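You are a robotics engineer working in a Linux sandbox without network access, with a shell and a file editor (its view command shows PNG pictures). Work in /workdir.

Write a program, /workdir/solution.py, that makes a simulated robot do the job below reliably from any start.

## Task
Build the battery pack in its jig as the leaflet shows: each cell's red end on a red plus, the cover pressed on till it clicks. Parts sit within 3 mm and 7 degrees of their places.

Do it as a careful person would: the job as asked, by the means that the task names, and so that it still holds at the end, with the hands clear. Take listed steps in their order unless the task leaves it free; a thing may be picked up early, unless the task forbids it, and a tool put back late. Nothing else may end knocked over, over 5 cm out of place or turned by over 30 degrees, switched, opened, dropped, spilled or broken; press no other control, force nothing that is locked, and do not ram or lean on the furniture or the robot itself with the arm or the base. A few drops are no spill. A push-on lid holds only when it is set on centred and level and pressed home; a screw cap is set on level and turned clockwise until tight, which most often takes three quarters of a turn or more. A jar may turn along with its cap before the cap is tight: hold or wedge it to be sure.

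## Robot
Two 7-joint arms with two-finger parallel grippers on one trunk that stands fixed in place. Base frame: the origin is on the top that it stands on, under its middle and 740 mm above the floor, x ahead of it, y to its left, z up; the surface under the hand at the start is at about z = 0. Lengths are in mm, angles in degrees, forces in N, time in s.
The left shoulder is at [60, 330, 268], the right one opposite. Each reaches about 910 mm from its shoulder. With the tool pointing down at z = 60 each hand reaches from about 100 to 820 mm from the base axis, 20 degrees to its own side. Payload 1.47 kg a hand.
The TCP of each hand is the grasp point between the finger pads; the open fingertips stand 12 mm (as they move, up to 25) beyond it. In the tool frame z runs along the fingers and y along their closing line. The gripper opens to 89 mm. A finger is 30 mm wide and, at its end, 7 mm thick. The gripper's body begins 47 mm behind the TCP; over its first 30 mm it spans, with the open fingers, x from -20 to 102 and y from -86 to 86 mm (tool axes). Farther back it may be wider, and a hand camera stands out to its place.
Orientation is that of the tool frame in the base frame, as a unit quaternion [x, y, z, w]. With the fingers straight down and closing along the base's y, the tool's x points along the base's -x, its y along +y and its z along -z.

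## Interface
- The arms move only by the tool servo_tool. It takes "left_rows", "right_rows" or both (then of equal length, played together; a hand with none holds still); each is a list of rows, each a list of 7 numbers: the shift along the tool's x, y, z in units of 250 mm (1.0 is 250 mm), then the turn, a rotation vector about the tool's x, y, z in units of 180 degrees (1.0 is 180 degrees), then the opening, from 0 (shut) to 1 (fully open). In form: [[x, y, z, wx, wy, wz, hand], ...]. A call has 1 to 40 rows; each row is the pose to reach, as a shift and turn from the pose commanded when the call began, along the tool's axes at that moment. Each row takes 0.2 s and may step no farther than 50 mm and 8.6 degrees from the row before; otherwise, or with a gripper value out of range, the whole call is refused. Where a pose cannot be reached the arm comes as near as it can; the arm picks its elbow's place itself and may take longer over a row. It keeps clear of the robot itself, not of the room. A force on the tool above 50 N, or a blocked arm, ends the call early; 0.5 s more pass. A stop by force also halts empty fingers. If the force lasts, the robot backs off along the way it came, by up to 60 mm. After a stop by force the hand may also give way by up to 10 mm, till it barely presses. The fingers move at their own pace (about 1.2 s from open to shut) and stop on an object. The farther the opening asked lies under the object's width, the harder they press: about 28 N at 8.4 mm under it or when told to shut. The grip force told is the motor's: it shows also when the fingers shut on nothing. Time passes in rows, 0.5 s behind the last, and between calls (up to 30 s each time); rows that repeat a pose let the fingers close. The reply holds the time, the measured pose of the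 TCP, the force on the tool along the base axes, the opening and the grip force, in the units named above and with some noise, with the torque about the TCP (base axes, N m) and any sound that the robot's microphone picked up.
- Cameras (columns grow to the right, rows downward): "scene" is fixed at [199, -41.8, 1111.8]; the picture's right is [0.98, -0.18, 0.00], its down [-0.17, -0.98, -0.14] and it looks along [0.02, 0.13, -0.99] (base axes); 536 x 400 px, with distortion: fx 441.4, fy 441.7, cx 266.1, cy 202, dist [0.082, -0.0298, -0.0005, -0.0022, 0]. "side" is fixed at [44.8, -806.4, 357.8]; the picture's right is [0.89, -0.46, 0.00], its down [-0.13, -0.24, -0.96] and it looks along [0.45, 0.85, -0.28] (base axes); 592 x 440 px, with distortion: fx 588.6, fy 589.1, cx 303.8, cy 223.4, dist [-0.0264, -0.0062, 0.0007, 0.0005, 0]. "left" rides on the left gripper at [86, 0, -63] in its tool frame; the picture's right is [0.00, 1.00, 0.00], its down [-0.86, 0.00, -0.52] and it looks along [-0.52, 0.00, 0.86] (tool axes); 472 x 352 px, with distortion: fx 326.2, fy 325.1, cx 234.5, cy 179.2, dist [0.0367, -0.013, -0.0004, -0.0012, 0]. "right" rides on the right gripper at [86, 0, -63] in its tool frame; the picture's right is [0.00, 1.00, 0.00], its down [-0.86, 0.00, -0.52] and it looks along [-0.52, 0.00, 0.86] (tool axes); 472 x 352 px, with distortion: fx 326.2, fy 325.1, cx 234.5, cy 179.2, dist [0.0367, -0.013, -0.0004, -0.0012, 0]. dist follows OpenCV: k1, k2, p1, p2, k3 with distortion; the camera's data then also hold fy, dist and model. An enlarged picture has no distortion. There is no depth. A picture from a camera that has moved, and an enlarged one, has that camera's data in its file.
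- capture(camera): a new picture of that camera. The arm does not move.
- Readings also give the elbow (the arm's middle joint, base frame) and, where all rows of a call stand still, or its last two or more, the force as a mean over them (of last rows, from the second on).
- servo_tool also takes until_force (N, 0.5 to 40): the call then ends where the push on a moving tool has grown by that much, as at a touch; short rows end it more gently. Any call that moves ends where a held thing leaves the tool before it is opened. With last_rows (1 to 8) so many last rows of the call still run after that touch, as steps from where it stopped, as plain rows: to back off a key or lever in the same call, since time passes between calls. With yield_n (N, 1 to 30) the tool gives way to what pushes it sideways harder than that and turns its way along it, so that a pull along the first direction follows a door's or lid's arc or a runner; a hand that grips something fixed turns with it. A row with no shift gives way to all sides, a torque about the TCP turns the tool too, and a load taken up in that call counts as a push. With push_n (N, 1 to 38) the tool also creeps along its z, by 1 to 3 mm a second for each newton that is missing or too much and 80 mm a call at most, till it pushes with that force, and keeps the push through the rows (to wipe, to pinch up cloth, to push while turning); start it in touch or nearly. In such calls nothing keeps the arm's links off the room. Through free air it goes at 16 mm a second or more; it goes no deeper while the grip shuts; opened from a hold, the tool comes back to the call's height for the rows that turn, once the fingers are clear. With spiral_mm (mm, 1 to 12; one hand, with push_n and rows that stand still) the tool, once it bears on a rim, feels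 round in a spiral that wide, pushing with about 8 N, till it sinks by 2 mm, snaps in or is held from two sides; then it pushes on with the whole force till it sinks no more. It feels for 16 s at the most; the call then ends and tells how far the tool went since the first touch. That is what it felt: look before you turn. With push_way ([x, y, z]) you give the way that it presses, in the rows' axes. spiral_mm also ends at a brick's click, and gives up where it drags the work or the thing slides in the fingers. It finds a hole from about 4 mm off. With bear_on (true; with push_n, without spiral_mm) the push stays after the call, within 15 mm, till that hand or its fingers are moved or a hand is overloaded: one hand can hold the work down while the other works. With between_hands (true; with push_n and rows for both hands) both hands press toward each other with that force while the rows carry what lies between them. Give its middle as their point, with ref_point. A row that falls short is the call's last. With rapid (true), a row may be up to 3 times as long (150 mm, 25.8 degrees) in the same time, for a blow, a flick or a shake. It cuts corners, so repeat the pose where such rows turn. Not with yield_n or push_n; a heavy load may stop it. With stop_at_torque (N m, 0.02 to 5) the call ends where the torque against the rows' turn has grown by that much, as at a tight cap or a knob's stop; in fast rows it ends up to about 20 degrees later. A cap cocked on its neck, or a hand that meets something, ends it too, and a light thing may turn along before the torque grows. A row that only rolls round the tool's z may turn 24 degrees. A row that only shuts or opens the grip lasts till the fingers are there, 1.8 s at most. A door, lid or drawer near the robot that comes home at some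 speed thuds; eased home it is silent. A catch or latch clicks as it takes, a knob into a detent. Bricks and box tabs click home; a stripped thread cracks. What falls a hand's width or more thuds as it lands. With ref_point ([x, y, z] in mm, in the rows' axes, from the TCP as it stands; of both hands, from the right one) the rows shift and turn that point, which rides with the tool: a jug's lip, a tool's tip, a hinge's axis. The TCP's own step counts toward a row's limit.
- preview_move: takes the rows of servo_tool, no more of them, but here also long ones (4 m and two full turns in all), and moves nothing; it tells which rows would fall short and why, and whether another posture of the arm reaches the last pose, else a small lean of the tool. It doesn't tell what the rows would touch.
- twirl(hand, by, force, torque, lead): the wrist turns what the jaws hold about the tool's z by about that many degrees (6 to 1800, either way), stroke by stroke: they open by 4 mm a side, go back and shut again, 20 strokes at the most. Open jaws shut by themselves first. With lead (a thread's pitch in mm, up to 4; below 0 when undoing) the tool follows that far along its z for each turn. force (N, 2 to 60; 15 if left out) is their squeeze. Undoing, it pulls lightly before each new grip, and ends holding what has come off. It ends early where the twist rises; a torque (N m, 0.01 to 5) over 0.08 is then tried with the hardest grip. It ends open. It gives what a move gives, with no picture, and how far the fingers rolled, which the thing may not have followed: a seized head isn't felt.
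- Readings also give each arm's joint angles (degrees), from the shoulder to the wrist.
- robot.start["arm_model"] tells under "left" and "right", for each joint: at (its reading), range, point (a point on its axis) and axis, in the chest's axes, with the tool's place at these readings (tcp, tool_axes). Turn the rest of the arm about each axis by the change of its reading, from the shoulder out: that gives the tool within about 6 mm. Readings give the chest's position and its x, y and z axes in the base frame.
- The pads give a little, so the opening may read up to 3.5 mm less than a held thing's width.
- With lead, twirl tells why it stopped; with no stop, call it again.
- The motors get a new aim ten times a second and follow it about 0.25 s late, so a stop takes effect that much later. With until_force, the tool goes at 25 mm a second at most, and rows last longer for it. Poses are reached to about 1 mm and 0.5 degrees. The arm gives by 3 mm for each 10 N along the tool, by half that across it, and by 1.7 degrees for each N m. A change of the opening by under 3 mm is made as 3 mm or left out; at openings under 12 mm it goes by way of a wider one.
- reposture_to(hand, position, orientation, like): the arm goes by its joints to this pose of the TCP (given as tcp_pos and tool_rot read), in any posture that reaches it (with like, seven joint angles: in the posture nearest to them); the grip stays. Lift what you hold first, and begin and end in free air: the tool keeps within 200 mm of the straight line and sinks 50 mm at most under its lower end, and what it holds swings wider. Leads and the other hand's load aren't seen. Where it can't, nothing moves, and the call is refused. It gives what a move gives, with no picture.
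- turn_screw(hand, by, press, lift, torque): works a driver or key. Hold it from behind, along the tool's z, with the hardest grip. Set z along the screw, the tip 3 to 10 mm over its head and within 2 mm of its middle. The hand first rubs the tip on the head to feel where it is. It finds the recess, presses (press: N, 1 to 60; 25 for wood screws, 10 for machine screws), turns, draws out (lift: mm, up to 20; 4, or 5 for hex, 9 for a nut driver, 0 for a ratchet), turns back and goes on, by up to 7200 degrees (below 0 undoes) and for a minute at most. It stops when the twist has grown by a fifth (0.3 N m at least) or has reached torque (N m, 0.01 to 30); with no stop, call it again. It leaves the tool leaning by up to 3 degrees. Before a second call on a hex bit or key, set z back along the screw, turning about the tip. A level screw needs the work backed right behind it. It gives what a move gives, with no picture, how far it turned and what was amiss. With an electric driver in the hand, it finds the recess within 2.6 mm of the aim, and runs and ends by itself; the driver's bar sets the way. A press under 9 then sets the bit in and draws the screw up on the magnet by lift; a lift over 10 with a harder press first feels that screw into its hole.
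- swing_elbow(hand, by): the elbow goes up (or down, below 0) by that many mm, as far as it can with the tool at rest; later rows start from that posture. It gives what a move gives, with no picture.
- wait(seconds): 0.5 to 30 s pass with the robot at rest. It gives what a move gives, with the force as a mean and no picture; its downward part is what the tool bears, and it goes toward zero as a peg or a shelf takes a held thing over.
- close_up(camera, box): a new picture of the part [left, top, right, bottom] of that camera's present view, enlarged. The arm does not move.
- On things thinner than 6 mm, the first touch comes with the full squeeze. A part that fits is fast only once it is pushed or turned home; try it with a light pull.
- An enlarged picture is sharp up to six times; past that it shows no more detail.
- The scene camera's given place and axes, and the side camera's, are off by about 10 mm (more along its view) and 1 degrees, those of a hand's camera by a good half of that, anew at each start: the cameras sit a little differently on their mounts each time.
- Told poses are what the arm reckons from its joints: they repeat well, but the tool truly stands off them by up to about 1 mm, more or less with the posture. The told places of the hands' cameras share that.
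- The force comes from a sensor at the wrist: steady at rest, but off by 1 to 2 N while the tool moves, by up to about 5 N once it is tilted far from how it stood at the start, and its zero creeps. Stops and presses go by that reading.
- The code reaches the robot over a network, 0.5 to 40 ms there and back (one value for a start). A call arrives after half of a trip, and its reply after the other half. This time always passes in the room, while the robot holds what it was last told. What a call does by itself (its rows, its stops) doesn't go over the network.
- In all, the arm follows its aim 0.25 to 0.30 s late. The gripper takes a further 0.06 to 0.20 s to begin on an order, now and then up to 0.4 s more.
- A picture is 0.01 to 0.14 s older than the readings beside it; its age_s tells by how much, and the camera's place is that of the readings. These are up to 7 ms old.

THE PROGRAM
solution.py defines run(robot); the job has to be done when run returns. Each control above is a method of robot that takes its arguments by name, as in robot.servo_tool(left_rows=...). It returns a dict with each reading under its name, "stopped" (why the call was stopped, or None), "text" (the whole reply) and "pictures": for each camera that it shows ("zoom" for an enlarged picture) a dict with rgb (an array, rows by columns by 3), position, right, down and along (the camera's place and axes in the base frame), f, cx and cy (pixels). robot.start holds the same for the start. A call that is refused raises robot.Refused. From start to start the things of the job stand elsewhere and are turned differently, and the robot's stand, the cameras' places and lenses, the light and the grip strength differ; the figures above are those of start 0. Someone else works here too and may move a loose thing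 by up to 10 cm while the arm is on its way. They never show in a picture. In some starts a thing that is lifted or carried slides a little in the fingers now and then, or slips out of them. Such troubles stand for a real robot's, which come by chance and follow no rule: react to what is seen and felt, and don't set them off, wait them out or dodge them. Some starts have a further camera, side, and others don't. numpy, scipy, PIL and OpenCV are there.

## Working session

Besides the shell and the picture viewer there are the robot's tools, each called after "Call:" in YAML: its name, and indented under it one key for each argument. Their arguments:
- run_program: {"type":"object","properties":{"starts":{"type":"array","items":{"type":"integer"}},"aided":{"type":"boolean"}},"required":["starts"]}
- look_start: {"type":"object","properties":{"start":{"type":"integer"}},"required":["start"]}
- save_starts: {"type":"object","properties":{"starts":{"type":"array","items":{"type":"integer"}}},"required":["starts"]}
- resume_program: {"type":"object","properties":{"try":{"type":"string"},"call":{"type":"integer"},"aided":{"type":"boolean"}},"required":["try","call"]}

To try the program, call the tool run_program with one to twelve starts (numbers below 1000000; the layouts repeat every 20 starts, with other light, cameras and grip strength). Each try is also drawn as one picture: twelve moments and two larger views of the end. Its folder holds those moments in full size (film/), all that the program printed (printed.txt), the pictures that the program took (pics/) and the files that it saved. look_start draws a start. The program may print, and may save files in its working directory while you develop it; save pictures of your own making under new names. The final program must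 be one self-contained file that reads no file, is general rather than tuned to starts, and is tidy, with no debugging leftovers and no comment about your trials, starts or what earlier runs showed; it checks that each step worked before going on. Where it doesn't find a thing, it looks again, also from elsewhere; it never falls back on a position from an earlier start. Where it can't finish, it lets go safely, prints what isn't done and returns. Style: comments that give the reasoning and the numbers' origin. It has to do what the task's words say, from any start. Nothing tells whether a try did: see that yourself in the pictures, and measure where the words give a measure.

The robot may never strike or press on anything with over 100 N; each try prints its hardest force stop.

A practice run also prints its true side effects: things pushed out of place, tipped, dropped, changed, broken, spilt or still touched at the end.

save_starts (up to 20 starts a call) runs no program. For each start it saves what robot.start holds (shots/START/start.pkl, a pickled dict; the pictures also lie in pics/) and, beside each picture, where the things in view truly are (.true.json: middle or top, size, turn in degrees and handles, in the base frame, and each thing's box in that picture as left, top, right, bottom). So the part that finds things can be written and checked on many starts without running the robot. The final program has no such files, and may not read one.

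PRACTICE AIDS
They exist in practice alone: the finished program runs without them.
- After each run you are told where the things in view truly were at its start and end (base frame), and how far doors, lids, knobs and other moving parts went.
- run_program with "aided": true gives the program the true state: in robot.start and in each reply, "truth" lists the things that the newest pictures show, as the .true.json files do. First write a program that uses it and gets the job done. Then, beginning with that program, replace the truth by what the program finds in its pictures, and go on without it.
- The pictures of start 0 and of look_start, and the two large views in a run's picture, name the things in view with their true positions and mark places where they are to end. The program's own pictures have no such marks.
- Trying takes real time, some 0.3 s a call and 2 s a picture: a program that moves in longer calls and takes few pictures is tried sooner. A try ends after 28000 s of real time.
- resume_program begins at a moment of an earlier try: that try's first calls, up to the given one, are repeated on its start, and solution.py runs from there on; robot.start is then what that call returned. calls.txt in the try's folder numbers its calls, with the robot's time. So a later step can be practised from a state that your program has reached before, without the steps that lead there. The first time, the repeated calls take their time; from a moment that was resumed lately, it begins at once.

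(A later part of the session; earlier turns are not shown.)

```bash
cd /workdir && cat src/50_jig.py src/60_room.py src/70_grips.py
```

```text
# ---------------------------------------------------------------------------------- jig

# The shell's frame lies on the bench under its middle: x points away from the button's
# pocket, y toward the side with three plus marks.
BAYS = 9.1 + 22.3 * np.arange(-2, 3)
FLOOR = 10.1
MARKS = np.array([(x, y, FLOOR) for x in BAYS for y in (24.2, -24.2)])
PLUSES = MARKS[[0, 3, 4, 7, 8]]
RIM = slab(76, 40, (24.5,))
SHELL_BULK = np.vstack(
    [lattice((-91, -57, 6), (91, 57, 6), 5), lattice((-74, -38, 19.5), (74, 38, 19.5), 4)]        # plate, dividers
    + [lattice((50, 20, 14), (89, 56, 14), 4) * (x, y, 1) for x in (-1, 1) for y in (-1, 1)]      # the jig's corners
    + [lattice((-75, y, z), (75, y, z), 3) * (1, side, 1)                                         # rim and walls
       for y, z in ((38.4, 24.5), (40.5, 24.5), (43.5, 18)) for side in (-1, 1)]
    + [lattice((x, -39, 24.5), (x, 39, 24.5), 3) for x in (-74, 74)]
    + [lattice((x - 4, y - 4, 30.5), (x + 4, y + 4, 30.5), 4) for x in (-48.8, 67) for y in (-20, 20)]      # posts
    + [[(x, -20.1, 36.8) for x in (-48.8, 67)], lattice((-69, -15, 26.8), (-53, 15, 26.8), 4)])   # pins, pocket

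# The rack around one cell and the stand around one strip, from the bench under that part.
HOLDERS = {CELL: np.vstack([lattice((-21, -40, 6), (21, 40, 6), 4), lattice((-11, -28, 9), (11, 28, 9), 4)]),
           STRIP: np.vstack([lattice((-62, -12, 4), (62, 12, 4), 4), lattice((-45, -7.7, 14), (45, 7.7, 14), 4)])}


def find_shell(view):
    """The shell's pose from the zigzag of its five red squares (16 mm wide), or None.
    The leaflet's picture of it has another size and no wood around it."""
    red = cv2.morphologyEx(np.uint8(view.colour('red') > .4), cv2.MORPH_CLOSE, np.ones((5, 5)))
    spots = np.array([middle for _, middle, area in view.blobs(red, FLOOR) if 90 < area < 400])
    for first, last in itertools.permutations(spots, 2):
        if abs(np.linalg.norm(last - first) - (BAYS[4] - BAYS[0])) < 9:
            turn = rot('z', math.degrees(math.atan2(*(last - first)[1::-1])))
            shell = pose((first + last) / 2 - turn @ PLUSES[2], turn)
            misses = np.linalg.norm(carried(shell, PLUSES)[:, None] - spots, axis=2).min(axis=1)
            plate = view.project(carried(shell, [(x, y, 7) for x in (-60, -20, 20, 60) for y in (-51, 51)]))
            if misses.max() < 6 and view.sample(view.colour('wood'), plate).mean() > .3:
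                return shell
    return None


def find_marks(view):
    """The white plus and minus marks in a picture: their places in the shell and their pixels."""
    shell = find_shell(view)
    if shell is None:
        return []
    rgb = cv2.GaussianBlur(view.rgb.astype(np.float32), (0, 0), 0.7)
    pale = rgb[..., 1:].min(axis=2)      # low on red, on grey and on black
    inside = view.drawn([carried(shell, slab(57, 35, (FLOOR,), x=BAYS[2]))])
    brightest = np.percentile(pale[inside], 99)
    bars = carried(shell, np.vstack([MARKS + (x, y, 0) for x in (-8, 8) for y in (-8, 8)]))
    whole = view.shows(bars).reshape(4, -1).all(axis=0)
    found = []
    for blob, middle, area in view.blobs(pale > .72 * brightest, FLOOR):
        distances = np.linalg.norm(carried(shell, MARKS) - middle, axis=1)
        k = distances.argmin()
        if whole[k] and distances[k] < 10 and 15 < area < 60:      # a minus has 27 mm2, a plus 48
            found.append((MARKS[k], np.argwhere(blob).mean(axis=0)[::-1]))
    return found


def calibrate(eye, views, shell):
    """Finds the shell and the camera's true mount together, from the marks in several views.
    Gives the shell's pose and the marks' remaining scatter in mm."""
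    found = [(view, *map(np.array, zip(*marks))) for view in views if (marks := find_marks(view))]
    if len(found) < 3:
        raise Trouble('too few marks of the shell were seen')

    def misses(values):
        eye.mount = eye.told_mount @ nudge(values[:6])
        place = shell @ pose((*values[6:8], 0), rot('z', values[8]))
        # As angles, in mm at 150 mm, since the arm's own errors grow with the distance.
        gaps = [(view.project(carried(place, marks)) - pixels) / view.lens[0, 0] * 150 for view, marks, pixels in found]
        # The mount is stated to be off by about 6 mm and 0.6 degrees; a mark is good to 0.2 mm.
        return np.r_[np.concatenate(gaps).ravel(), values[:6] / (6, 6, 6, .6, .6, .6) * .2]

    values = least_squares(misses, np.zeros(9), loss='soft_l1', f_scale=.4).x
    scatter = np.sqrt((misses(values)[:-6] ** 2).mean())
    shell = shell @ pose((*values[6:8], 0), rot('z', values[8]))
    dbg('cal', values, [len(e[1]) for e in found], scatter)
    dbg('per view', np.array([carried(inverse(shell), view.at_height(pixels, FLOOR)).mean(axis=0)[:2] - marks.mean(axis=0)[:2] for view, marks, pixels in found]).round(2).tolist())
    return shell, scatter


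# --------------------------------------------------------------------------------- room

def gap(cloud, tool, boxes):
    """Least distance from a cloud of points to boxes that ride on the tool."""
    local = carried(inverse(tool), cloud)
    local = local[np.linalg.norm(local, axis=1) < 320]
    if not len(local):
        return 50.0
    return min(np.linalg.norm(local - np.clip(local, low, high), axis=1).min() for low, high in boxes)


def lowest(tool, boxes):
    return carried(tool, np.vstack([corners(*box) for box in boxes]))[:, 2].min()


class Room:
    """The tall things that the hand has to keep clear of, and moves between them."""

    def __init__(self, arm, shoulders):
        self.arm, self.shoulders = arm, shoulders
        # The right arm's column, the left one with its arm on top, their flanges, and the mast.
        posts = [(*shoulders[0][:2], 55, 280), (*shoulders[1][:2], 55, 600)]
        posts += [(*shoulder[:2], 75, 16) for shoulder in shoulders] + [(x, 0, 35, 280) for x in (-40, 0, 40)]
        self.body = np.array([(x + radius * math.cos(a), y + radius * math.sin(a), z)
                              for x, y, radius, top in posts for a in np.arange(0, 6.2, .3) for z in range(0, top, 15)])
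        self.tall = self.body
        self.covered = np.zeros((0, 3))      # the ground that no picture shows as bare bench
        self.level = BUTTON.high[2] + 6      # moves stay over the highest part on the bench

    def map_ground(self, views):
        """Finds the ground that no picture shows as bench, and gives the leaflets: where some
        picture shows paper on that ground, its straight near edge is a leaflet's foot."""
        cells = np.stack(np.meshgrid(np.arange(150, 900, 5), np.arange(-900, 700, 5), [0]), axis=-1)[:, :, 0]
        ground = cells.reshape(-1, 3)
        paper, bench = np.zeros((2, len(ground)), bool)
        for view in views:
            white = cv2.morphologyEx(np.uint8(view.colour('white') > .5), cv2.MORPH_CLOSE, np.ones((5, 5)))
            sheets = np.zeros(white.shape, bool)
            for blob, middle, area in view.blobs(white, 0):
                if area > 6000 and all(np.linalg.norm((middle - s)[:2]) > 200 for s in self.shoulders):
                    sheets |= blob
            shown = view.shows(ground)
            u, v = np.round(view.project(ground[shown])).astype(int).T
            paper[shown] |= sheets[v, u]
            bench[shown] |= cv2.erode(view.colour('bench'), np.ones((3, 3)))[v, u] > .8
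        stainless = cv2.morphologyEx(np.uint8(~bench).reshape(cells.shape[:2]), cv2.MORPH_OPEN, np.ones((3, 3)))
        self.covered = cells[stainless > 0]
        mask = cv2.morphologyEx(np.uint8(paper & ~bench).reshape(cells.shape[:2]), cv2.MORPH_CLOSE, np.ones((7, 7)))
        count, labels = cv2.connectedComponents(mask)
        leaflets = []
        for label in range(1, count):
            covered = cells[labels == label]
            depths = {yaw: covered @ rot('z', yaw)[:, 0] for yaw in range(-30, 31)}
            yaw = max(depths, key=lambda yaw: (depths[yaw] < depths[yaw].min() + 12).sum())
            foot = covered[depths[yaw] < depths[yaw].min() + 12] @ rot('z', yaw)
            if len(covered) > 400 and np.ptp(foot[:, 1]) > 60:
                # The easel is 195 mm deep and 265 mm high; its sheet leans back by 20 degrees.
                near, left, right = foot[:, 0].min(), foot[:, 1].max(), foot[:, 1].min()
                wedge = np.vstack([lattice((near + .3 * z, right, z), (near + 195, left, z), 14)
                                   for z in range(0, 281, 14)])
                skin = (wedge[:, 0] < near + .3 * wedge[:, 2] + 1) | np.isin(wedge[:, 1], (left, right))
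                leaflets.append(wedge[skin | (wedge[:, 2] == 280)] @ rot('z', yaw).T)
        self.tall = np.vstack([self.body, *leaflets])
        return leaflets

    def postures(self, tool):
        """Unlike postures that reach a pose, with their costs, best first: off the joints'
        limits, in one upright plane (the told pose then errs alike each time), elbow high.
        The wrist is never flipped, since that swings the hand far out."""
        kinematics = self.arm.kinematics

        def cost(joints):
            return (np.maximum(20 - kinematics.margins(joints), 0).sum() * 3 + .2 * abs(joints[2])
                    + .3 * abs(joints[4]) - .2 * kinematics.forward(joints)[1][2]
                    + .05 * abs(joints - self.arm.joints).sum())

        best = []
        for joints in sorted((q for q in kinematics.postures(tool) if abs(q[4]) < 90), key=cost):
            if all(abs(joints - other).max() > 25 for _, other in best):
                best.append((cost(joints), joints))
        return best[:3]

    def above(self, tool, boxes):
        """The pose over this one at which the hand can travel."""
        return raised(tool, max(0, self.level + 3 - lowest(tool, boxes)))

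    def way_clear(self, joints, boxes):
        """Whether the hand stays high and off the tall things along a line in joint space."""
        count = 4 + int(abs(joints - self.arm.joints).max() / 6)
        tools = [self.arm.kinematics.forward(q)[0] for q in np.linspace(self.arm.joints, joints, count)]
        heights = [lowest(tool, boxes) for tool in tools]
        if min(heights) < min(self.level, heights[0] - 1):
            return False
        gaps = [gap(self.tall, tool, boxes) for tool in tools]
        return min(gaps) >= min(20, gaps[0] - 1, gaps[-1] - 1) and gaps[-1] > 3

    def swing(self, joints):
        """Goes to a posture; in three legs where the robot finds the swing too wide for one."""
        if self.arm.held_width and not self.arm.glide(joints):
            return False
        return self.arm.jump(joints) or all(
            self.arm.jump(leg) for leg in np.linspace(self.arm.joints, joints, 4)[1:])

    def travel(self, goal, load=(), onward=None):
        """Takes the tool to a pose, as low as the way allows, and in a posture from which it
        can go straight on to onward.  load holds the boxes of what is carried."""
        arm = self.arm
        boxes = hand_boxes(arm.opening) + list(load)
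        dead_ends = []
        for lift in (0, 15, 40, 100, 200):
            rise = goal[2, 3] + lift - arm.aim[2, 3]
            for _, joints in self.postures(raised(goal, lift)):
                if any(abs(joints - other).max() < 25 for other in dead_ends):
                    continue
                if lift and rise > 5 and not self.way_clear(joints, boxes):
                    arm.line(raised(arm.aim, rise))
                    rise = 0
                if self.way_clear(joints, boxes) and self.swing(joints):
                    if (not lift or arm.can_reach(goal) and arm.line(goal)) and (
                            onward is None or arm.can_reach(onward)):
                        return True
                    dead_ends.append(joints)
                    if len(dead_ends) == 2:
                        return False
        return False


# ------------------------------------------------------------------------ grips and steps

# What a grip is good for: putting the part in, putting it down the usual way up for a grip
# that does, or merely shifting it to where it can be stood up.
SEAT, STAND, SHIFT = range(3)
STEEPEST = -.45      # the tool's z has to point down this much: at a lean of 63 degrees the hand meets the bench

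# The tool pose is in the part's frame; where the fingers are obstructed, it may be up to play higher.
Grip = namedtuple('Grip', 'use width tool play cost')


def usual(width, tips, yaws, play, cost=0, leans=(0,)):
    """Grips from above, with the point between the fingertips given in the part's frame."""
    return [Grip(SEAT, width, pose(tips, downward(yaw, lean)) @ pose((0, 0, -tip_reach(width))), play, cost + abs(lean))
            for yaw in yaws for lean in leans]


ALONG, ACROSS = (0, 180), (90, -90)      # headings at which the pads close along a part's y and x
GRIPS = {
    CELL: usual(65, (0, 0, -1), ALONG, 7, leans=(0, -20, 20, -40)),      # by the ends: its neighbours leave no room
    STRIP: usual(2.4, (0, 0, 20.5), ALONG, 3),                           # by the tab
    BOARD: usual(34, (23.5, 0, 5), ALONG, 3) + usual(30, (23.5, 0, 5), ACROSS, 3, 20),      # by the connector
    BUTTON: usual(12, (0, 0, 30), ACROSS, 6) + usual(26, (0, 0, 30), ALONG, 6, 40),
    COVER: usual(46.4, (0, 0, 32), ALONG, 3),                            # by the rail
}

# Opposite faces by which a part can be taken however it lies: their distance, the part's axis
# across them, and the middle and half sizes of the patch midway between them.
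PINCHES = {
    CELL: [(65, 1, (0, 0, 0), (6, 0, 6))] + [(18.6, 0, (0, y, -1.5), (0, 14, 1.5)) for y in (0, -16, 16)],
    STRIP: [(2.4, 1, (0, 0, 26), (13, 0, 6)), (26, 0, (0, 0, 27), (0, 1.2, 5)), (32, 2, (0, 0, 16), (12, 1.2, 0))]
    + [(2.4, 1, (x, 0, 13), (15, 0, 6)) for x in (-33, 33)] + [(19, 2, (x, 0, 9.5), (18, 1.2, 0)) for x in (-33, 33)],
    BOARD: [(34, 1, (23.5, 0, 9), (15, 0, 4)), (30, 0, (23.5, 0, 9), (0, 17, 4))]
    + [(56, 1, (x, 0, 1), (20, 0, 1)) for x in (-30, 0)],
    BUTTON: [(12, 0, (0, 0, z), (0, 13, 9)) for z in (33, 20)] + [(26, 1, (0, 0, z), (6, 0, 9)) for z in (33, 20)]
    + [(46, 2, (0, 0, 23), (3, 10, 0))],
    COVER: [(46.4, 1, (x, 0, 38), (18, 0, 4)) for x in (0, -22, 36)],
}


def withdrawn(tool, way):
    """A tool pose that far up, as steeply as the faces of the pads allow."""
    return pose(way * unit(np.array([0, 0, 1]) - tool[2, 1] * tool[:3, 1])) @ tool


def spare_grips(part, place):
    """Grips for a part that lies badly: at any lean, and with the pads' corners too, which reach
    the edges of a strip that lies flat.  The play leaves 4 mm2 of each face between the pads;
    the more there is and the nearer to the part's middle, the less it will swivel."""
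    for width, axis, middle, half in PINCHES[part]:
        closing, tip = place[:3, axis], tip_reach(width)
        if abs(closing[2]) > .75:
            continue
        face = carried(place, lattice(np.subtract(middle, half), np.add(middle, half), .7))
        down = unit(closing * closing[2] - (0, 0, 1))
        for side, lean, offset in itertools.product((closing, -closing), (0, -15, 15, -30, 30, -45, -60), (0, -12, 12)):
            turn = np.c_[np.cross(side, down), side, down] @ rot('y', -lean)
            tool = pose(carried(place, middle), turn) @ pose((offset, 0, 6 - tip))
            x, _, z = carried(inverse(tool), face).T
            # How far the hand may be withdrawn before each point leaves the pads, by their end or their side.
            way = -turn.T @ down
            play = np.minimum((tip - z) / -way[2], (15 + x * np.sign(way[0])) / (abs(way[0]) + 1e-9))
            play = np.sort(np.where(abs(x) < 15, play, 0))[-8] + 1      # a touch takes up the hand's margin of 1 mm
            own = inverse(place) @ tool
            lever = np.linalg.norm(np.delete(middle - part.middle, axis))
            yield Grip(STAND if own[2, 2] < STEEPEST else SHIFT, width, own, play, abs(lean) + abs(offset) + lever / 2)


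def least_lift(cloud, tool, boxes):
    """How far a hand has to be withdrawn from a pose so that, coming from 60 mm above it, it
    meets neither these points nor the bench."""
    way = (withdrawn(tool, 1) - tool)[:3, 3]
    points, lift = carried(inverse(tool), cloud), -lowest(tool, boxes) / way[2]
    for box in boxes:
        hits = (points - np.array(box)[:, None]) / (way @ tool[:3, :3] + 1e-9)
        enter, leave = hits.min(axis=0).max(axis=1), hits.max(axis=0).min(axis=1)
        lift = max(lift, leave[(enter < leave) & (enter < 60)].max(initial=0))
    return lift


# How a part goes in: from how high it starts, under which height it is surely within its
# guides, and the spacing along and across the shell at which a missed seat is felt for.
Entry = namedtuple('Entry', 'lead inside spacing')
ENTRIES = {CELL: Entry(22, 3, (3, .9)), STRIP: Entry(22, 7.5, (2.5, .9)), BOARD: Entry(16, 3, (1.1, 1.1)),
           BUTTON: Entry(26, 10, (1.2, 1.2)), COVER: Entry(42, 5, (1.5, 1.5))}
SEARCH = [(0, 0), (0, 1), (0, -1), (1, 0), (-1, 0), (1, 1), (-1, -1), (1, -1), (-1, 1), (2, 0), (-2, 0), (0, 2), (0, -2)]

# A step's seat is in the shell's frame; filled is the height up to which the pack hides it.
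Step = namedtuple('Step', 'name part seat filled')


def cell_step(bay):
    turn = rot('z', 180 * (bay % 2))      # a cell's y points to its red end
    return Step(f'the cell in bay {bay + 1}', CELL, pose((BAYS[bay], 0, FLOOR + 9.3), turn), 19.5)


# The leaflet's panels 2 to 7; within a panel the order is free.
PANELS = [[cell_step(bay) for bay in (0, 2, 4)],
          [cell_step(bay) for bay in (1, 3)],
          [Step(f'the {side} contact strip', STRIP, pose((BAYS[2], y, FLOOR)), 27)
           for side, y in (('far', 36.4), ('near', -36.4))],
          [Step('the circuit board', BOARD, pose((BAYS[2], 0, 30.5)), 27)],
          [Step('the release button', BUTTON, pose((-61, 0, FLOOR)), 32.5)],
          [Step('the cover', COVER, pose((0, 0, 18)), 0)]]
```

```bash
cd /workdir && cat src/80_bench.py src/90_job.py
```

```text
# ------------------------------------------------------------------------------ looking

# x, y and pitch of the tool for pictures of the whole bench, from above the leaflet's top.
VIEWPOINTS = [(270, -350, -25), (330, -350, 10), (270, -110, -25), (300, 0, 15), (270, 150, -25)]
VIEW_HEIGHT = 380

Sighting = namedtuple('Sighting', 'score part place')


class Bench:
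    """What the pictures have shown: the shell, the parts in it and those that lie about."""

    def __init__(self, arm, eye, room):
        self.arm, self.eye, self.room = arm, eye, room
        self.shell = None
        self.loose = []
        self.holders = []      # points of the rack and the stand
        self.balked = []       # poses from which a part could not be taken

    def overviews(self, yaw):
        self.arm.set_opening(FULL_OPENING)
        points = VIEWPOINTS if self.arm.tool[1, 3] < -100 else VIEWPOINTS[::-1]
        return [self.eye.look() for x, y, pitch in points
                if self.room.travel(pose((x, y, VIEW_HEIGHT), downward(yaw, pitch)))]

    def survey(self, yaw):
        """Finds the leaflet, the shell and the parts."""
        self.arm.line(raised(self.arm.aim, VIEW_HEIGHT - self.arm.aim[2, 3]))
        views = self.overviews(yaw)
        shells = []
        if views:
            self.eye.balance(views)
            self.room.map_ground(views)
            shells = [shell for view in views if (shell := find_shell(view)) is not None]
        if not shells:
            raise Trouble('the shell was not found')
        self.measure_jig(shells[0])
        self.eye.leaflets = self.room.map_ground(views)      # again, now that the camera is known
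        self.note(views)
        self.holders = [carried(raised(place, -place[2, 3]), HOLDERS[part]) for score, part, place in self.loose
                        if part in HOLDERS and score > .42 and slant(place) < 5]

    def measure_jig(self, shell):
        """Pictures from afar settle the camera's tilt; those from the four sides at working
        height, taken once that is known, settle where the parts have to go."""
        views = []
        for stations in (((90, 290), (0, 190), (-90, 190), (180, 240)), ((180, 75), (90, 75), (0, 75), (-90, 75))):
            for yaw, height in stations:
                if self.room.travel(shell @ pose((BAYS[2], 0, height), downward(yaw)) @ pose((.4 * (height - 75), 0, 0))):
                    views.append(self.eye.look(carried(shell, MARKS), 32))
            shell, scatter = calibrate(self.eye, views, shell)
        if scatter > .8:      # thrice what the marks and the arm account for
            raise Trouble('the pictures of the shell disagree')
        self.shell = shell
        dbg('shell', self.shell[:2, 3], heading(self.shell), scatter)

    def is_packed(self, part, place):
        return any(kind is part and alike(part, place, seat, 7, 15) for kind, seat in self.eye.packed)

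    def note(self, views):
        """Lists the loose parts.  Of two sightings in one place the better stands, and neither
        a cell's red end nor a red square of the shell is taken for the button."""
        kinds = [step.part for panel in PANELS for step in panel]
        seen = [Sighting(score, part, place) for part in GRIPS
                if kinds.count(part) > sum(kind is part for kind, _ in self.eye.packed)
                for view in views for score, place in sightings(part, view)
                if score > .33 and not self.is_packed(part, place)]
        rim, self.loose = carried(self.shell, RIM), []
        for new in sorted(seen, key=lambda entry: (entry.part is BUTTON, -entry.score)):
            rivals = [(carried(old.place, old.part.box), 3 if old.part is new.part else 15) for old in self.loose
                      if old.part is new.part or (old.part, new.part) == (CELL, BUTTON)]
            if new.part is BUTTON and len(self.eye.packed) < kinds.index(BUTTON):
                rivals.append((rim, 0))
            if not any(covers(box, carried(new.place, new.part.middle), margin) for box, margin in rivals):
                self.loose.append(new)
        dbg('loose', brief(self.loose))

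    def search(self, yaw):
        """Looks over the whole bench again, and closely into the jig."""
        views = self.overviews(yaw)
        if self.room.travel(pose(self.shell[:3, 3], downward(yaw, -25)) @ pose((0, 0, -200))):
            views.append(self.eye.look())
        self.note(views)

    def forget(self, part, place):
        own = carried(place, part.box)
        self.loose = [entry for entry in self.loose
                      if entry.part is not part or not covers(own, carried(entry.place, part.middle), 3)]

    def find(self, part):
        """The pose of the loose part to take next: the nearest to the jig, since one that lies in
        it is in the way, unless taking it has failed more often."""
        def order(place):
            middle = carried(place, part.middle)
            failures = sum(np.linalg.norm(carried(other, part.middle) - middle) < 20 for other in self.balked)
            return failures, np.linalg.norm(middle - self.shell[:3, 3])

        for guess in sorted((entry.place for entry in self.loose if entry.part is part), key=order):
            try:
                return self.locate(part, guess)
            except Trouble as trouble:
                dbg('NOT THERE', trouble)
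                self.forget(part, guess)
        raise Trouble(f'no loose {part.name} was seen')

    def lookouts(self, part, place):
        """Takes the camera to two poses that show a place aslant.  As seen along the part's
        length they lie 25 degrees apart or more, so that its long edges give its height."""
        middle, options = carried(place, part.middle), []
        length = place[:3, np.argmax(part.high - part.low)] * (part is not BUTTON)
        target = carried(self.eye.mount, (0, -12, 225))      # off the fingers, and the cover fits in
        yaw = math.degrees(math.atan2(*length[1::-1])) if length.any() else heading(self.shell)
        for turn, pitch in itertools.product((45, 135, 225, 315), (0, -30, 20)):
            tool = pose(middle, downward(yaw + turn, pitch)) @ pose(-target)
            room = gap(self.room.tall, tool, hand_boxes(FULL_OPENING))
            options += [(cost + abs(pitch) + 3 * max(0, 40 - room), tool)
                        for cost, _ in self.room.postures(tool)[:1] if room > 10]
        rays = []
        for _, tool in sorted(options, key=lambda option: option[0]):
            ray = (tool @ self.eye.mount)[:3, 2]
            ray = unit(ray - (ray @ length) * length)
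            if len(rays) < 2 and all(ray @ other < .91 for other in rays) and self.room.travel(tool):
                rays.append(ray)
                yield

    def locate(self, part, guess):
        """The pose of the part that lies at or near a guess, from two close pictures.  Where the
        guess does not suit them well, all that they show of that kind is tried in every tilt."""
        def best(guesses, thorough):
            if part is BUTTON:      # only a chamfer tells which end of a fallen button is its top
                end_for_end = pose(part.middle, rot('x', 180)) @ pose(-part.middle)
                guesses = guesses + [place @ end_for_end for place in guesses if slant(place) > 45]
            results = [settle(part, views, place, thorough) for place in guesses]
            return [(score - distance(place) / 400, place) for score, place in results if not self.is_packed(part, place)]

        def distance(place):
            return np.linalg.norm(carried(place, part.middle) - carried(guess, part.middle))

        self.arm.set_opening(FULL_OPENING)
        views = [self.eye.look(carried(guess, part.box), 30) for _ in self.lookouts(part, guess)]
        if not views:
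            raise Trouble(f'the camera cannot get near the {part.name}')
        seen = [place for score, place in sightings(part, views[0]) if score > .25]
        results = best([guess] + [place for place in seen if distance(place) < 16 and not alike(part, place, guess, 2, 4)], False)
        if max((score for score, _ in results), default=0) < .65:
            seen += [place for view in views[1:] for score, place in sightings(part, view) if score > .25]
            results += best([guess] + sorted(seen, key=distance)[:6], True)
        score, place = max(results, key=lambda entry: entry[0], default=(0, guess))
        for view in views:
            show(part, place, view, 'locate', score, len(results), guess=guess)
        if score < .33:
            raise Trouble(f'the {part.name} is not where it was expected')
        self.forget(part, place)
        self.loose.insert(0, Sighting(score, part, place))
        return place

    def clutter(self, part, place):
        """Points of all that is on the bench, except the part at this place."""
        own = carried(place, part.box)
        others = [(kind, spot) for score, kind, spot in self.loose
                  if score > .42 and not (kind is part and covers(own, carried(spot, part.middle), 3))]
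        return np.vstack([self.room.tall, carried(self.shell, SHELL_BULK), *self.holders]
                         + [carried(spot, kind.bulk) for kind, spot in others + self.eye.packed])


# ---------------------------------------------------------------------------------- job

class Job:
    def __init__(self, robot):
        self.arm, self.left = Arm(robot, 'right'), Arm(robot, 'left')
        self.eye = Eye(robot, self.arm)
        self.room = Room(self.arm, [self.arm.kinematics.shoulder, self.left.kinematics.shoulder])
        self.bench = Bench(self.arm, self.eye, self.room)
        self.to_do = [step for panel in PANELS for step in panel]
        self.grooves = []      # places in the rack and the stand that parts were taken from
        self.barred = []       # tool poses at which a grip has failed
        self.part = self.grip = self.held = self.origin = None      # the load, and its pose in the tool

    # ---- taking

    def reach_cost(self, tool):
        """The cost of a tool pose: of the arm's best posture, and of nearness to tall things."""
        cramp = 3 * max(0, 30 - gap(self.room.tall, tool, hand_boxes(40)))
        return min((cost + cramp for cost, _ in self.room.postures(tool)), default=np.inf)

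    def grips_for(self, part, place, use):
        """The grips of one use that fit the part where it lies, best first, each with its cost and
        with how much higher than planned it has to be taken."""
        cloud = np.vstack([self.bench.clutter(part, place), carried(place, part.bulk)])
        away = np.linalg.norm(cloud - place[:3, 3], axis=1)
        cloud = cloud[away < np.where(cloud[:, 2] < 60, 200, 380)]      # the hand's reach beside and above it
        fitting = []
        for grip in GRIPS[part] if use == SEAT else spare_grips(part, place):
            tool = place @ grip.tool
            if grip.use == use and tool[2, 2] < STEEPEST:
                lift = least_lift(cloud, tool, hand_boxes(grip.width + 11.5) + finger_boxes(grip.width + 3))
                failures = sum(np.less(apart(withdrawn(tool, lift), other), (8, 20)).all() for other in self.barred)
                if lift < grip.play and failures < 2:
                    fitting.append((grip.cost + 60 / (1 + grip.play - lift) + 200 * failures, grip, lift))
        fitting.sort(key=lambda option: option[0])
        options = ((cost + self.reach_cost(withdrawn(place @ grip.tool, lift)), grip, lift) for cost, grip, lift in fitting)
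        return sorted(itertools.islice((option for option in options if option[0] < np.inf), 16), key=lambda option: option[0])

    def approach(self, part, place):
        """Takes the open hand over a part, for the best grip that leads on.  Gives that grip and its lift."""
        for use in (SEAT, STAND, SHIFT):
            for _, grip, lift in self.grips_for(part, place, use):
                tool = withdrawn(place @ grip.tool, lift)
                if use == SEAT or any(self.better_spots(part, place, grip, inverse(tool) @ place)):
                    self.arm.set_opening(grip.width + 10)
                    if self.room.travel(self.room.above(tool, hand_boxes(grip.width + 10)), onward=tool):
                        return grip, lift
        self.barred.clear()
        raise Trouble(f'the {part.name} lies out of reach')

    def take(self, part, place, sure):
        """Grips a part and lifts it.  False if a last look finds it gone from a place that is not sure."""
        arm = self.arm
        if part in HOLDERS and abs(place[2, 3] - part.rests[0][2, 3]) < .2 and not any(
                alike(part, place, groove, 8, 181) for _, groove in self.grooves):
            self.grooves.append((part, place))
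        grip, lift = self.approach(part, place)
        tool = withdrawn(place @ grip.tool, lift)
        dbg('grip', grip.use, grip.width, grip.cost, lift, slant(tool))
        # A look from just above also takes out what the told pose errs in this posture.
        hover = max(12, carried(place, part.box)[:, 2].max() + 8 - lowest(tool, finger_boxes(grip.width + 10)))
        self.barred.append(tool)      # until it has worked
        if not arm.line(withdrawn(tool, hover), 15, until=8):
            raise Trouble(f'the hand was stopped above the {part.name}')
        view = self.eye.look(carried(place, part.box), 15)
        fine, support = fit(part, [view], place, (1.5, 1.5, .05, .05, .05, 3), reaches=(3, 3, 2, 1.2, 1.2))
        show(part, fine, view, 'near', support, six_of(inverse(place) @ fine))
        if support < .4:
            if not sure:
                self.barred.pop()
                self.rise()
                return False
            fine = place
        tool = fine @ inverse(place) @ tool
        arm.line(withdrawn(tool, hover - 4))
        arm.line(withdrawn(tool, 5), 3, until=5)
        arm.line(withdrawn(tool, -min(lift, 2.5)), 1, until=3)      # a shallow grip goes as deep as it can
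        if self.height_over(tool) > 2.5:
            raise Trouble(f'the fingers met something on their way to the {part.name}')
        arm.set_opening(grip.width - 10)
        arm.rest()
        if not max(grip.width - 3.5, 1.2) < arm.opening < grip.width + 1.5:
            arm.set_opening(grip.width + 10)
            raise Trouble(f'the fingers did not close on the {part.name}')
        self.barred.pop()
        arm.held_width = arm.opening
        self.part, self.grip, self.origin, self.held = part, grip, fine, inverse(arm.tool) @ fine
        self.bench.forget(part, fine)
        self.measure_load((.5, 1, .1, 1, .05, 2))      # closing pads centre and square it
        if part is CELL and grip.width > 60:      # held by its ends, it can go in with the hand upright
            axis = self.held[:3, 1]
            across = unit(np.cross(axis, (0, 0, -1)))
            self.held[:3, :3] = np.c_[across, axis, np.cross(across, axis)]
        arm.line(raised(arm.aim, 24), 6)
        self.rise()
        return True

    def load(self):
        return [bounds(carried(self.held, self.part.box))]

    def boxes(self):
        return hand_boxes(self.arm.opening) + self.load()

    def rise(self):
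        """Lifts the hand and its load to where they can travel."""
        boxes = self.boxes() if self.arm.held_width else hand_boxes(0)
        self.arm.line(self.room.above(self.arm.aim, boxes), 15)

    def measure_load(self, spread):
        """Corrects the load's pose in the tool by a picture; spread is along and about the tool's axes."""
        view = self.eye.look(carried(self.arm.tool @ self.held, self.part.box), 10)
        pads = view.tool @ pose((0, 0, tip_reach(self.arm.opening) - 4))
        place, support = fit(self.part, [view], view.tool @ self.held, spread, pads, reaches=(4, 3, 2, 1.2, 1.2))
        show(self.part, place, view, 'hand', support, six_of(inverse(pads) @ place @ inverse(view.tool @ self.held) @ pads))
        if support > .45:
            self.held = inverse(view.tool) @ place

    # ---- placing

    def put(self, seat, lowest_tip=0.0):
        """Carries the load to a seat and lowers it in, feeling round where it is blocked.
        Where the fingertips may not go that low, it stops short.  True if it is in."""
        arm, entry = self.arm, ENTRIES[self.part]
        tool = seat @ inverse(self.held)
        if not (self.room.travel(self.room.above(tool, self.boxes()), self.load(), raised(tool, entry.lead))
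                and arm.line(raised(tool, entry.lead), 12, until=8)):
            return False
        # It may have slid between the pads.  Only a broad face shows its depth and pitch.
        broad = self.part in (BOARD, COVER) or self.grip.use != SEAT
        self.measure_load((2, .3, 2 if broad else .05, .2, 4 if broad else .05, .2))
        tool = seat @ inverse(self.held)
        short = max(0, lowest_tip - lowest(tool, finger_boxes(self.grip.width))) if lowest_tip else 0
        height = entry.lead - 2
        for shift in SEARCH:
            aim = pose(self.bench.shell[:3, :3] @ (*np.multiply(shift, entry.spacing), 0)) @ tool
            arm.line(raised(arm.aim, max(0, height - self.height_over(tool))))
            arm.line(raised(aim, height), 2, until=8)
            free = arm.line(raised(aim, short or -4), 1, until=3 if short or self.grip.use != SEAT else 5)
            dbg('lowered', shift, self.bench.shell[:3, :3].T @ (arm.tool - tool)[:3, 3], short, arm.force)
            if free or not short and self.height_over(tool) < entry.inside:
                if not short and self.height_over(tool) > 1 and self.part is not COVER:      # a push levels it in the pads
                    arm.line(raised(aim, -4), 1, until=10)
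                    dbg('pushed', self.height_over(tool), arm.force)
                return True
            height = self.height_over(tool) + 3
        return False

    def height_over(self, tool):
        return self.arm.tool[2, 3] - tool[2, 3]

    def release(self):
        arm = self.arm
        arm.set_opening(self.grip.width + 5)
        arm.rest()
        arm.line(withdrawn(arm.aim, 24), 8)
        self.rise()

    def spots(self, part, origin, held):
        """Places to put a part down, the nearest first.  On bare bench a cell would roll and an
        upright strip topple, so they go back into a groove."""
        slots = [(STRIP, self.bench.shell @ step.seat) for step in self.to_do if step.part is STRIP]
        for groove in (groove for kind, groove in slots + self.grooves if kind is part):
            yield from (groove @ pose(turn=rot('z', turn)) for turn in (0, 180))
        points = [point for point in lattice((200, -450, 0), (600, 300, 0), 25)
                  if 290 < np.linalg.norm((point - self.room.shoulders[0])[:2]) < 560]
        points.sort(key=lambda point: np.linalg.norm(point - origin[:3, 3]))
        for rest in {CELL: [], STRIP: STRIP.rests[1:]}.get(part, part.rests):
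            for twin in (twin for twin in twins(part, rest) if (twin @ inverse(held))[2, 2] < STEEPEST):
                footprint = [np.add(bounds(carried(twin, part.box)), ((-20, -20, -9), (20, 20, 9)))]
                grounds = (pose(point, rot('z', yaw)) for point in points for yaw in range(0, 360, 45))
                free = (ground @ twin for ground in grounds if gap(self.room.covered, ground, footprint) > 0)
                yield from itertools.islice(free, 120)

    def better_spots(self, part, origin, grip, held):
        """Those spots that this grip can reach and a better one can take the part from, with their costs."""
        cloud = self.bench.clutter(part, origin)
        for spot in self.spots(part, origin, held):
            tool = spot @ inverse(held)
            if (tool[2, 2] < STEEPEST and least_lift(cloud, tool, hand_boxes(grip.width + 5)) < 2.5
                    and gap(cloud, raised(spot, 12), [(part.low, part.high)]) > .5      # 12: out of a groove
                    and (reach := self.reach_cost(tool)) < np.inf):
                use = SEAT if slant(spot) < 1 else STAND
                for cost, _, _ in self.grips_for(part, spot, use)[:use < max(STAND, grip.use)]:
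                    yield reach + cost + 300 * use, spot

    def set_aside(self):
        """Puts the load down where a better grip can take it, and gives that place."""
        dbg('ASIDE')
        options = list(itertools.islice(self.better_spots(self.part, self.origin, self.grip, self.held), 10))
        dbg('spots', [(round(c), s[:3, 3].round().tolist(), round(heading(s)), round(slant(s))) for c, s in sorted(options, key=lambda o: o[0])[:3]])
        for _, spot in sorted(options, key=lambda option: option[0])[:4]:
            self.rise()
            if self.put(spot):
                self.release()
                self.bench.loose.insert(0, Sighting(.7, self.part, spot))
                return spot
        self.put_back()
        raise Trouble(f'no place was found to put the {self.part.name} down')

    def put_back(self):
        """Lets go of the load where it was taken, or failing that where the hand is, once it touches."""
        arm, tool = self.arm, self.origin @ inverse(self.held)
        self.rise()
        self.room.travel(self.room.above(tool, self.boxes()), self.load(), tool)
        arm.line(raised(arm.aim, -lowest(arm.aim, self.boxes())), 2, until=3)
        self.release()

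    def press_home(self):
        """The cover's catches take at about 20 N; 38 N is the hardest push that the arm keeps up."""
        arm = self.arm
        for force in (14, 22, 30, 38):
            arm.servo([arm.row(arm.aim)] * 10, push_n=force)
            arm.aim = arm.tool
            if arm.clicked:
                return

    # ---- the steps

    def seated(self, steps, place):
        """The step in whose seat a part lies, just within the task's 3 mm and 7 degrees.  The cover
        is in once it has clicked; the picture only has to show it on the shell."""
        part = steps[0].part
        limits = (2.7, 5) if part is not COVER else (8 * self.arm.clicked, 7)
        return next((step for step in steps if alike(part, place, self.bench.shell @ step.seat, *limits)), None)

    def advance(self, steps):
        """Gets one more part into one of these seats."""
        part, bench = steps[0].part, self.bench
        place, sure = bench.find(part), False
        for _ in range(7):
            if step := self.seated(steps, place):
                bench.forget(part, place)
                self.eye.packed.append((part, bench.shell @ step.seat))
                self.to_do = [other for other in self.to_do if other is not step]
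                return
            bench.balked.append(place)      # until it is lifted
            taken = self.take(part, place, sure)
            bench.balked.pop()
            if not taken:
                before, place = place, bench.locate(part, place)
                sure = alike(part, before, place, 3, 4)
                continue
            self.arm.clicked = sure = False
            seat = min(twins(part, bench.shell @ steps[0].seat), key=lambda twin: self.reach_cost(twin @ inverse(self.held)))
            if self.grip.use == SEAT and self.put(seat, RIM[0, 2] + 1):
                if part is COVER:
                    self.press_home()
                self.release()
                place = bench.locate(part, seat)
                dbg('SEAT', six_of(inverse(seat @ pose(part.middle)) @ place @ pose(part.middle)))
            else:
                place = bench.locate(part, self.set_aside())
        raise Trouble('it would not go in')

    def clear(self):
        """Empties the hand and lifts it over everything."""
        arm = self.arm
        if arm.held_width:
            self.set_aside()
        arm.line(withdrawn(arm.aim, 15), 5)
        self.rise()

    def build(self):
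        """Works through the panels.  After any trouble the bench is looked over afresh, each time
        from another side; a panel is given up after twelve."""
        self.left.jump(np.r_[0, -10, 0, 35, 0, 120, self.left.joints[6]])      # upright, out of the way
        for panel in PANELS:
            troubles, stale = 0, False
            if panel[0].part is BUTTON:      # it stands higher in the pack
                self.room.level += FLOOR
            while steps := [step for step in self.to_do if any(step is other for other in panel)]:
                try:
                    dbg('=====', steps[0].name)
                    yaw = (0, 0, 40, -40)[troubles % 4]
                    if self.bench.shell is None:
                        self.bench.survey(yaw)
                    self.eye.jig = carried(self.bench.shell, RIM), panel[0].filled
                    if stale:
                        self.clear()
                        self.arm.rest(2)      # what fell may still be rolling
                        self.bench.search(yaw)
                        stale = False
                    self.advance(steps)
                except Trouble as trouble:
                    dbg('TROUBLE', trouble)
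                    print(f'{steps[0].name}: {trouble}')
                    troubles, stale = troubles + 1, True
                    if troubles > 12:
                        return

    def leave(self):
        """Lets go safely of whatever is held, and takes the hand away."""
        try:
            if self.arm.held_width:
                self.put_back()
        except Trouble as trouble:
            print(trouble)
        self.arm.line(raised(self.arm.aim, max(0, 160 - self.arm.aim[2, 3])))


def run(robot):
    job = Job(robot)
    job.build()
    job.leave()
    if job.to_do:
        print('Not done:', ', '.join(step.name for step in job.to_do))
    else:
        print('The pack is built and its cover has clicked.')
```

```bash
cd /workdir && cat dev/harness.py dev/sum.sh dev/log.sh dev/t25.py dev/t26.py dev/lib.py dev/only.py dev/mont.py; ls; ls runs 2>/dev/null | tail
```

```text
# ===== development harness (not part of the final program) =====
import pickle as _pk, time as _tm
class _Rec:
    def __init__(s, robot):
        s.fits = []; s._r = robot; s.start = robot.start; s.Refused = robot.Refused; s.log = [('start', {}, robot.start)]; s.f = open('calls.log', 'w')
    t = 0; due = None; carry = None
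    def inject(s, fn, k):
        job = _JOB[-1]; arm = job.arm; rows = k['right_rows']
        if not arm.held_width or not _PLAN: return fn(**k)
        if s.carry is not job.origin:
            s.carry = job.origin; n = job.part.name.split()[-1]; s.due = None
            if _PLAN.get(n, 0) > 0 and _RNG.random() < _PLAN.get('p', .7):
                _PLAN[n] -= 1; s.due = s.t + _RNG.uniform(.6, 9)
        if s.due is None or s.t + .2 * len(rows) + .7 < s.due or 'push_n' in k: return fn(**k)
        i = int(np.clip((s.due - s.t) / .2, 0, len(rows) - 1)); s.due = None
        wide = (arm.held_width + 5) / 89
        new = rows[:i] + [r[:6] + [wide] for r in (rows[i:] + rows[-1:] * 3)[:3]]
        fn(right_rows=new[:40]); r = fn(right_rows=[[0] * 6 + [rows[0][6]]]); r['text'] += ' left the tool'
        print('   # INJECTED', file=s.f); return r
    def __getattr__(s, name):
        fn = getattr(s._r, name)
        def call(**k):
            try:
                r = s.inject(fn, k) if name == 'servo_tool' and 'right_rows' in k else fn(**k)
                s.t = r.get('time', s.t)
            except s.Refused as e:
                s.log.append((name, k, str(e))); print(len(s.log)-1, name, 'REFUSED', e, {a: np.round(b, 1).tolist() for a, b in k.items() if a in ('position', 'like')}, file=s.f, flush=True); raise
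            s.log.append((name, k, r))
            opt = {a: b for a, b in k.items() if not a.endswith('rows') and a not in ('hand', 'position', 'orientation', 'like', 'camera')}
            if 'right_tcp_pos' in r:
                extra = {a: b for a, b in r.items() if not a.startswith(('left', 'right_', 'chest', 'right joints')) and a not in ('stopped', 'text', 'time', 'truth', 'pictures')}
                print(len(s.log)-1, name[:5], opt or '', 't', r['time'], r['right_tcp_pos'], 'f', r['right_force'], 'w', r['right_gripper_width'], r['right_gripper_force'], 'q', np.round(r['right_joint angles']).astype(int).tolist(), (r['stopped'] or '')[:150], extra or '', file=s.f, flush=True)
            else:
                print(len(s.log)-1, name[:7], opt or '', r['text'][:220] if name == 'preview_move' else '', file=s.f, flush=True)
            return r
        return call
_REC = None
_JOB = []; _init = Job.__init__
def _keep(self, robot): _init(self, robot); _JOB.append(self)
Job.__init__ = _keep
_take = Job.take; _STATES = {}
def _take2(self, part, place, sure):
    b = self.bench
    _STATES[len(_REC.log) - 1] = dict(part=part.name, place=place, shell=b.shell, loose=[(s, p.name, q) for s, p, q in b.loose], holders=b.holders, tall=self.room.tall, covered=self.room.covered, packed=[(p.name, q) for p, q in self.eye.packed], grooves=[(p.name, q) for p, q in self.grooves], barred=list(self.barred), joints=self.arm.joints)
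    return _take(self, part, place, sure)
Job.take = _take2
def dbg(*a):
    a = [str(x).replace("np.float64", "") if isinstance(x, list) else x for x in a]
    if _REC is not None:
        with np.printoptions(precision=2, suppress=True, linewidth=200):
            print('   #', *a, file=_REC.f, flush=True)
_run = run
def run(robot):
    global _REC, _RNG
    _RNG = np.random.default_rng(int(abs(robot.start['right_tcp_pos'][0]) * 1000 + _PLAN.get('seed', 0)))
    _REC = _Rec(robot)
    import contextlib, traceback
    try:
        with contextlib.redirect_stdout(open('said.txt', 'w')) as out:
            _run(_REC); out.flush()
        print(open('said.txt').read().split('\n')[-2][:80])
    except Exception as e:
        traceback.print_exc(file=_REC.f); _REC.f.flush(); print('CRASH', repr(e)[:90])
    finally:
        _pk.dump(_REC.log, open('log.pkl', 'wb')); _pk.dump(_REC.fits, open('fits.pkl', 'wb')); _pk.dump(_STATES, open('states.pkl', 'wb'))
def show(part, place, view, tag, *more, guess=None):
    im = np.ascontiguousarray(view.rgb[..., ::-1]).copy()
    pts, nrm, pix, ok = edges(part, place, view, 1.2)
    if len(pts):
        for p, q, o in zip(view.project(carried(place, pts)), pix, ok):
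            cv2.circle(im, tuple(np.int32(p * 16)), 20, (255, 255, 255) if o and np.linalg.norm(p - q) < max(1, .5 * view.scale(carried(place, [part.middle]))[0]) else (255, 0, 255), -1, cv2.LINE_AA, 4)
    n = len(_REC.log) - 1
    _REC.fits.append((n, tag, part.name, place, view.tool, guess, view.eye.mount, view.eye.jig, [(k.name, p) for k, p in view.eye.packed], view.eye.gains))
    cv2.putText(im, f'{n} {tag} {more[0]:.2f}', (4, 14), 0, .5, (255, 255, 255), 1, cv2.LINE_AA)
    cv2.imwrite(f'fit{n:04d}_{len(_REC.fits):03d}_{tag}.png', im)
    tr = [r for _, _, r in _REC.log if isinstance(r, dict) and r.get('truth')]
    err = ''
    if tr:
        c = carried(place, part.middle)
        ts = [t for t in tr[-1]['truth'] if part.name.split()[-1] in t['name']]
        if ts:
            t = min(ts, key=lambda t: np.linalg.norm(c - t['centre']))
            err = f"truth err {(c - t['centre']).round(1)} yaw {wrap(heading(place) - t['yaw']):.1f} tilt {t['tilt']}"
    dbg(tag, part.name, *[np.round(m, 2) for m in more], err)
def brief(entries):
    return ' '.join(f"[{s.part.name.split()[-1]} {s.score:.2f} {carried(s.place, s.part.middle).round().astype(int).tolist()} {heading(s.place):.0f} {slant(s.place):.0f}]" for s in entries)
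#!/bin/bash
# short account of runs: dev/sum.sh 012
for d in /workdir/runs/$1*; do echo "== $(basename $d): $(tail -1 $d/printed.txt 2>/dev/null | cut -c1-60)"
awk '/# =====/{name=$NF; if($0~/bay/) name="c" $NF} /INJECTED/{inj=1} /TROUBLE|NOT THERE/{l=$0; sub(/^ *# (TROUBLE )?/,"",l); if(l~/slipped/) l=(inj?"inj":"SLIP"); inj=0; printf " | %s %s: %s", last, name, substr(l,1,48)} /# grip [12]/{printf " (%s g%s w%s %d)", last,$3,$4,$7} /lowered/{ if ($0 !~ /\(0, 0\)/) n[name]++ } /^[0-9]/{last=$1} END{printf "\n  extra:"; for(k in n) printf " %s %s", k, n[k]; print ""}' $d/calls.log; done
#!/bin/bash
# dev/log.sh 014_start3 [from] [to]: condensed debug lines
awk -v a=${2:-0} -v b=${3:-99999} '/^[0-9]/{n=$1} /^ *#/{ if(n>=a && n<=b){ l=$0; sub(/^ *# /,"",l); print n, l}}' /workdir/runs/$1/calls.log | grep -v "cal \|per view" | sed -E 's/contact |circuit |release //; s/truth err/E/; s/(\.[0-9]{2})[0-9]+/\1/g; s/ +/ /g; s/\[ /[/g; s/ \]/]/g' | cut -c1-${W:-150} | awk '!s[$0]++'
__name__='x'; exec(open('/workdir/dev/t20.py').read())
P={p.name:p for p in PARTS}
def why(job,part,place,n=4):
    for use in range(3):
        t0=time.time(); o=job.grips_for(part,place,use); print('use',use,len(o),'%.1fs'%(time.time()-t0))
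        for c,g,l in o[:n]:
            t=withdrawn(place@g.tool,l); t0=time.time(); sp=list(itertools.islice(job.better_spots(part,place,g,inverse(t)@place),2)) if use else []
            print(f'  {c:.0f} w {g.width} slant {slant(t):.0f} own {slant(g.tool):.0f} head {heading(t):.0f} lift {l:.1f}/{g.play:.1f}',[(round(c),s[:2,3].round().tolist()) for c,s in sp],'%.1fs'%(time.time()-t0))
def restore(run,call):
    log=pickle.load(open(f'/workdir/runs/{run}/log.pkl','rb')); S=pickle.load(open(f'/workdir/runs/{run}/states.pkl','rb')); s=S[max(k for k in S if k<=call)]
    job=Job(Fake(log[0][2])); b=job.bench; b.shell=s['shell']; b.loose=[Sighting(a,P[p],q) for a,p,q in s['loose']]; b.holders=s['holders']; job.room.tall=s['tall']; job.room.covered=s['covered']
    job.eye.packed=[(P[p],q) for p,q in s['packed']]; job.grooves=[(P[p],q) for p,q in s['grooves']]; job.barred=s['barred']; job.arm.joints=s['joints']
    return job,P[s['part']],s['place']
if len(sys.argv)>2:
    job,part,place=restore(sys.argv[1],int(sys.argv[2])); print(brief(job.bench.loose) if 0 else '',six_of(place)); why(job,part,place)
exec(open('/workdir/dev/t25.py').read())
log,arm,eye,views,room,shell=prep('014_start3'); fits=pickle.load(open('/workdir/runs/014_start3/fits.pkl','rb'))
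room.map_ground(views[:5]); job=Job(Fake(log[0][2])); job.room=room; job.bench.room=room; job.bench.shell=shell; job.bench.eye=job.eye=eye
job.bench.note(views[:5]) if 0 else None
gr=[f[3] for f in fits if f[1]=='locate' and abs(f[3][2,3]-4)<.2]; job.grooves=[(STRIP,gr[0]),(STRIP,gr[-1])]
job.bench.holders=[carried(raised(g,-4),HOLDERS[STRIP]) for _,g in job.grooves]
place=[f[3] for f in fits if f[0]==219][0]; why(job,STRIP,place)
job.bench.eye.packed=[]; print('flat'); why(job,STRIP,pose((350,-230,0),rot('z',30))@STRIP.rests[1]); print('button'); why(job,BUTTON,pose((350,-230,0),rot('z',30))@BUTTON.rests[1],3)
import sys,glob,pickle,os
sys.path.insert(0,'/workdir/dev')
exec(''.join(open(f).read() for f in sorted(glob.glob('/workdir/src/*.py'))))
from util import save
np.set_printoptions(precision=2,suppress=True,linewidth=170)
def dbg(*a): pass
class Fake:
    def __init__(s,start): s.start=start
def load(prefix):
    d=glob.glob(f'/workdir/runs/{prefix}') or glob.glob(f'/workdir/runs/{prefix}*'); log=pickle.load(open(d[0]+'/log.pkl','rb'))
    r=Fake(log[0][2]); arm=Arm(r,'right'); eye=Eye(r,arm); views=[]; w=88.8
    for i,(n,k,rep) in enumerate(log):
        if isinstance(rep,dict) and 'right_gripper_width' in rep: arm.read(rep)
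        if n in('capture','close_up') and k['camera']=='right':
            v=View(list(rep['pictures'].values())[0],eye); v.truth=rep.get('truth'); v.call=i; views.append(v)
    eye.balance(views[:5])
    return log,arm,eye,views
def grid(ims,cols):
    ims=[cv2.resize(np.uint8(i),(472,352)) for i in ims]
    while len(ims)%cols: ims.append(np.zeros_like(ims[0]))
    return np.vstack([np.hstack(ims[i:i+cols]) for i in range(0,len(ims),cols)])
PAL=dict(red=(255,0,0),green=(0,255,0),teal=(0,200,255),yellow=(255,255,0),white=(255,255,255),dark=(70,0,70))
def classes(v): return np.clip(sum(v.colour(n)[...,None]*np.array(c) for n,c in PAL.items()),0,255)
PANELS[:] = [p for p in PANELS if p[0].part.name.split()[-1] in _PLAN['only']]
import sys,glob
from PIL import Image
def last(): return sorted(glob.glob('/workdir/runs/*'))[-1]
def mont(files,cols,out='/workdir/pics/m.png',scale=1,gamma=1):
    ims=[Image.open(f).convert('RGB') for f in files]
    w=max(i.width for i in ims);h=max(i.height for i in ims)
    W=Image.new('RGB',(w*cols,h*((len(ims)+cols-1)//cols)))
    for k,i in enumerate(ims): W.paste(i,(w*(k%cols),h*(k//cols)))
    if gamma!=1: W=W.point(lambda v:255*(v/255)**gamma)
    if scale!=1: W=W.resize((int(W.width*scale),int(W.height*scale)),Image.LANCZOS)
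    W.save(out)
if __name__=='__main__':
    d=sys.argv[1]; d=last() if d=='-' else glob.glob(f'/workdir/runs/{d}*')[0]
    cols=int(sys.argv[2]); scale=float(sys.argv[3]); g=float(sys.argv[4])
    fs=[]
    for n in sys.argv[5:]: fs+=sorted(glob.glob(f'{d}/{n}.png'))
    mont(fs,cols,scale=scale,gamma=g); print([f.split('/')[-1] for f in fs])
__pycache__
dev
pics
runs
shots
solution.py
src
start0
012_start16
012_start2
012_start3
012_start4
012_start5
013_start2
013_start3
014_start0
014_start16
014_start3
```

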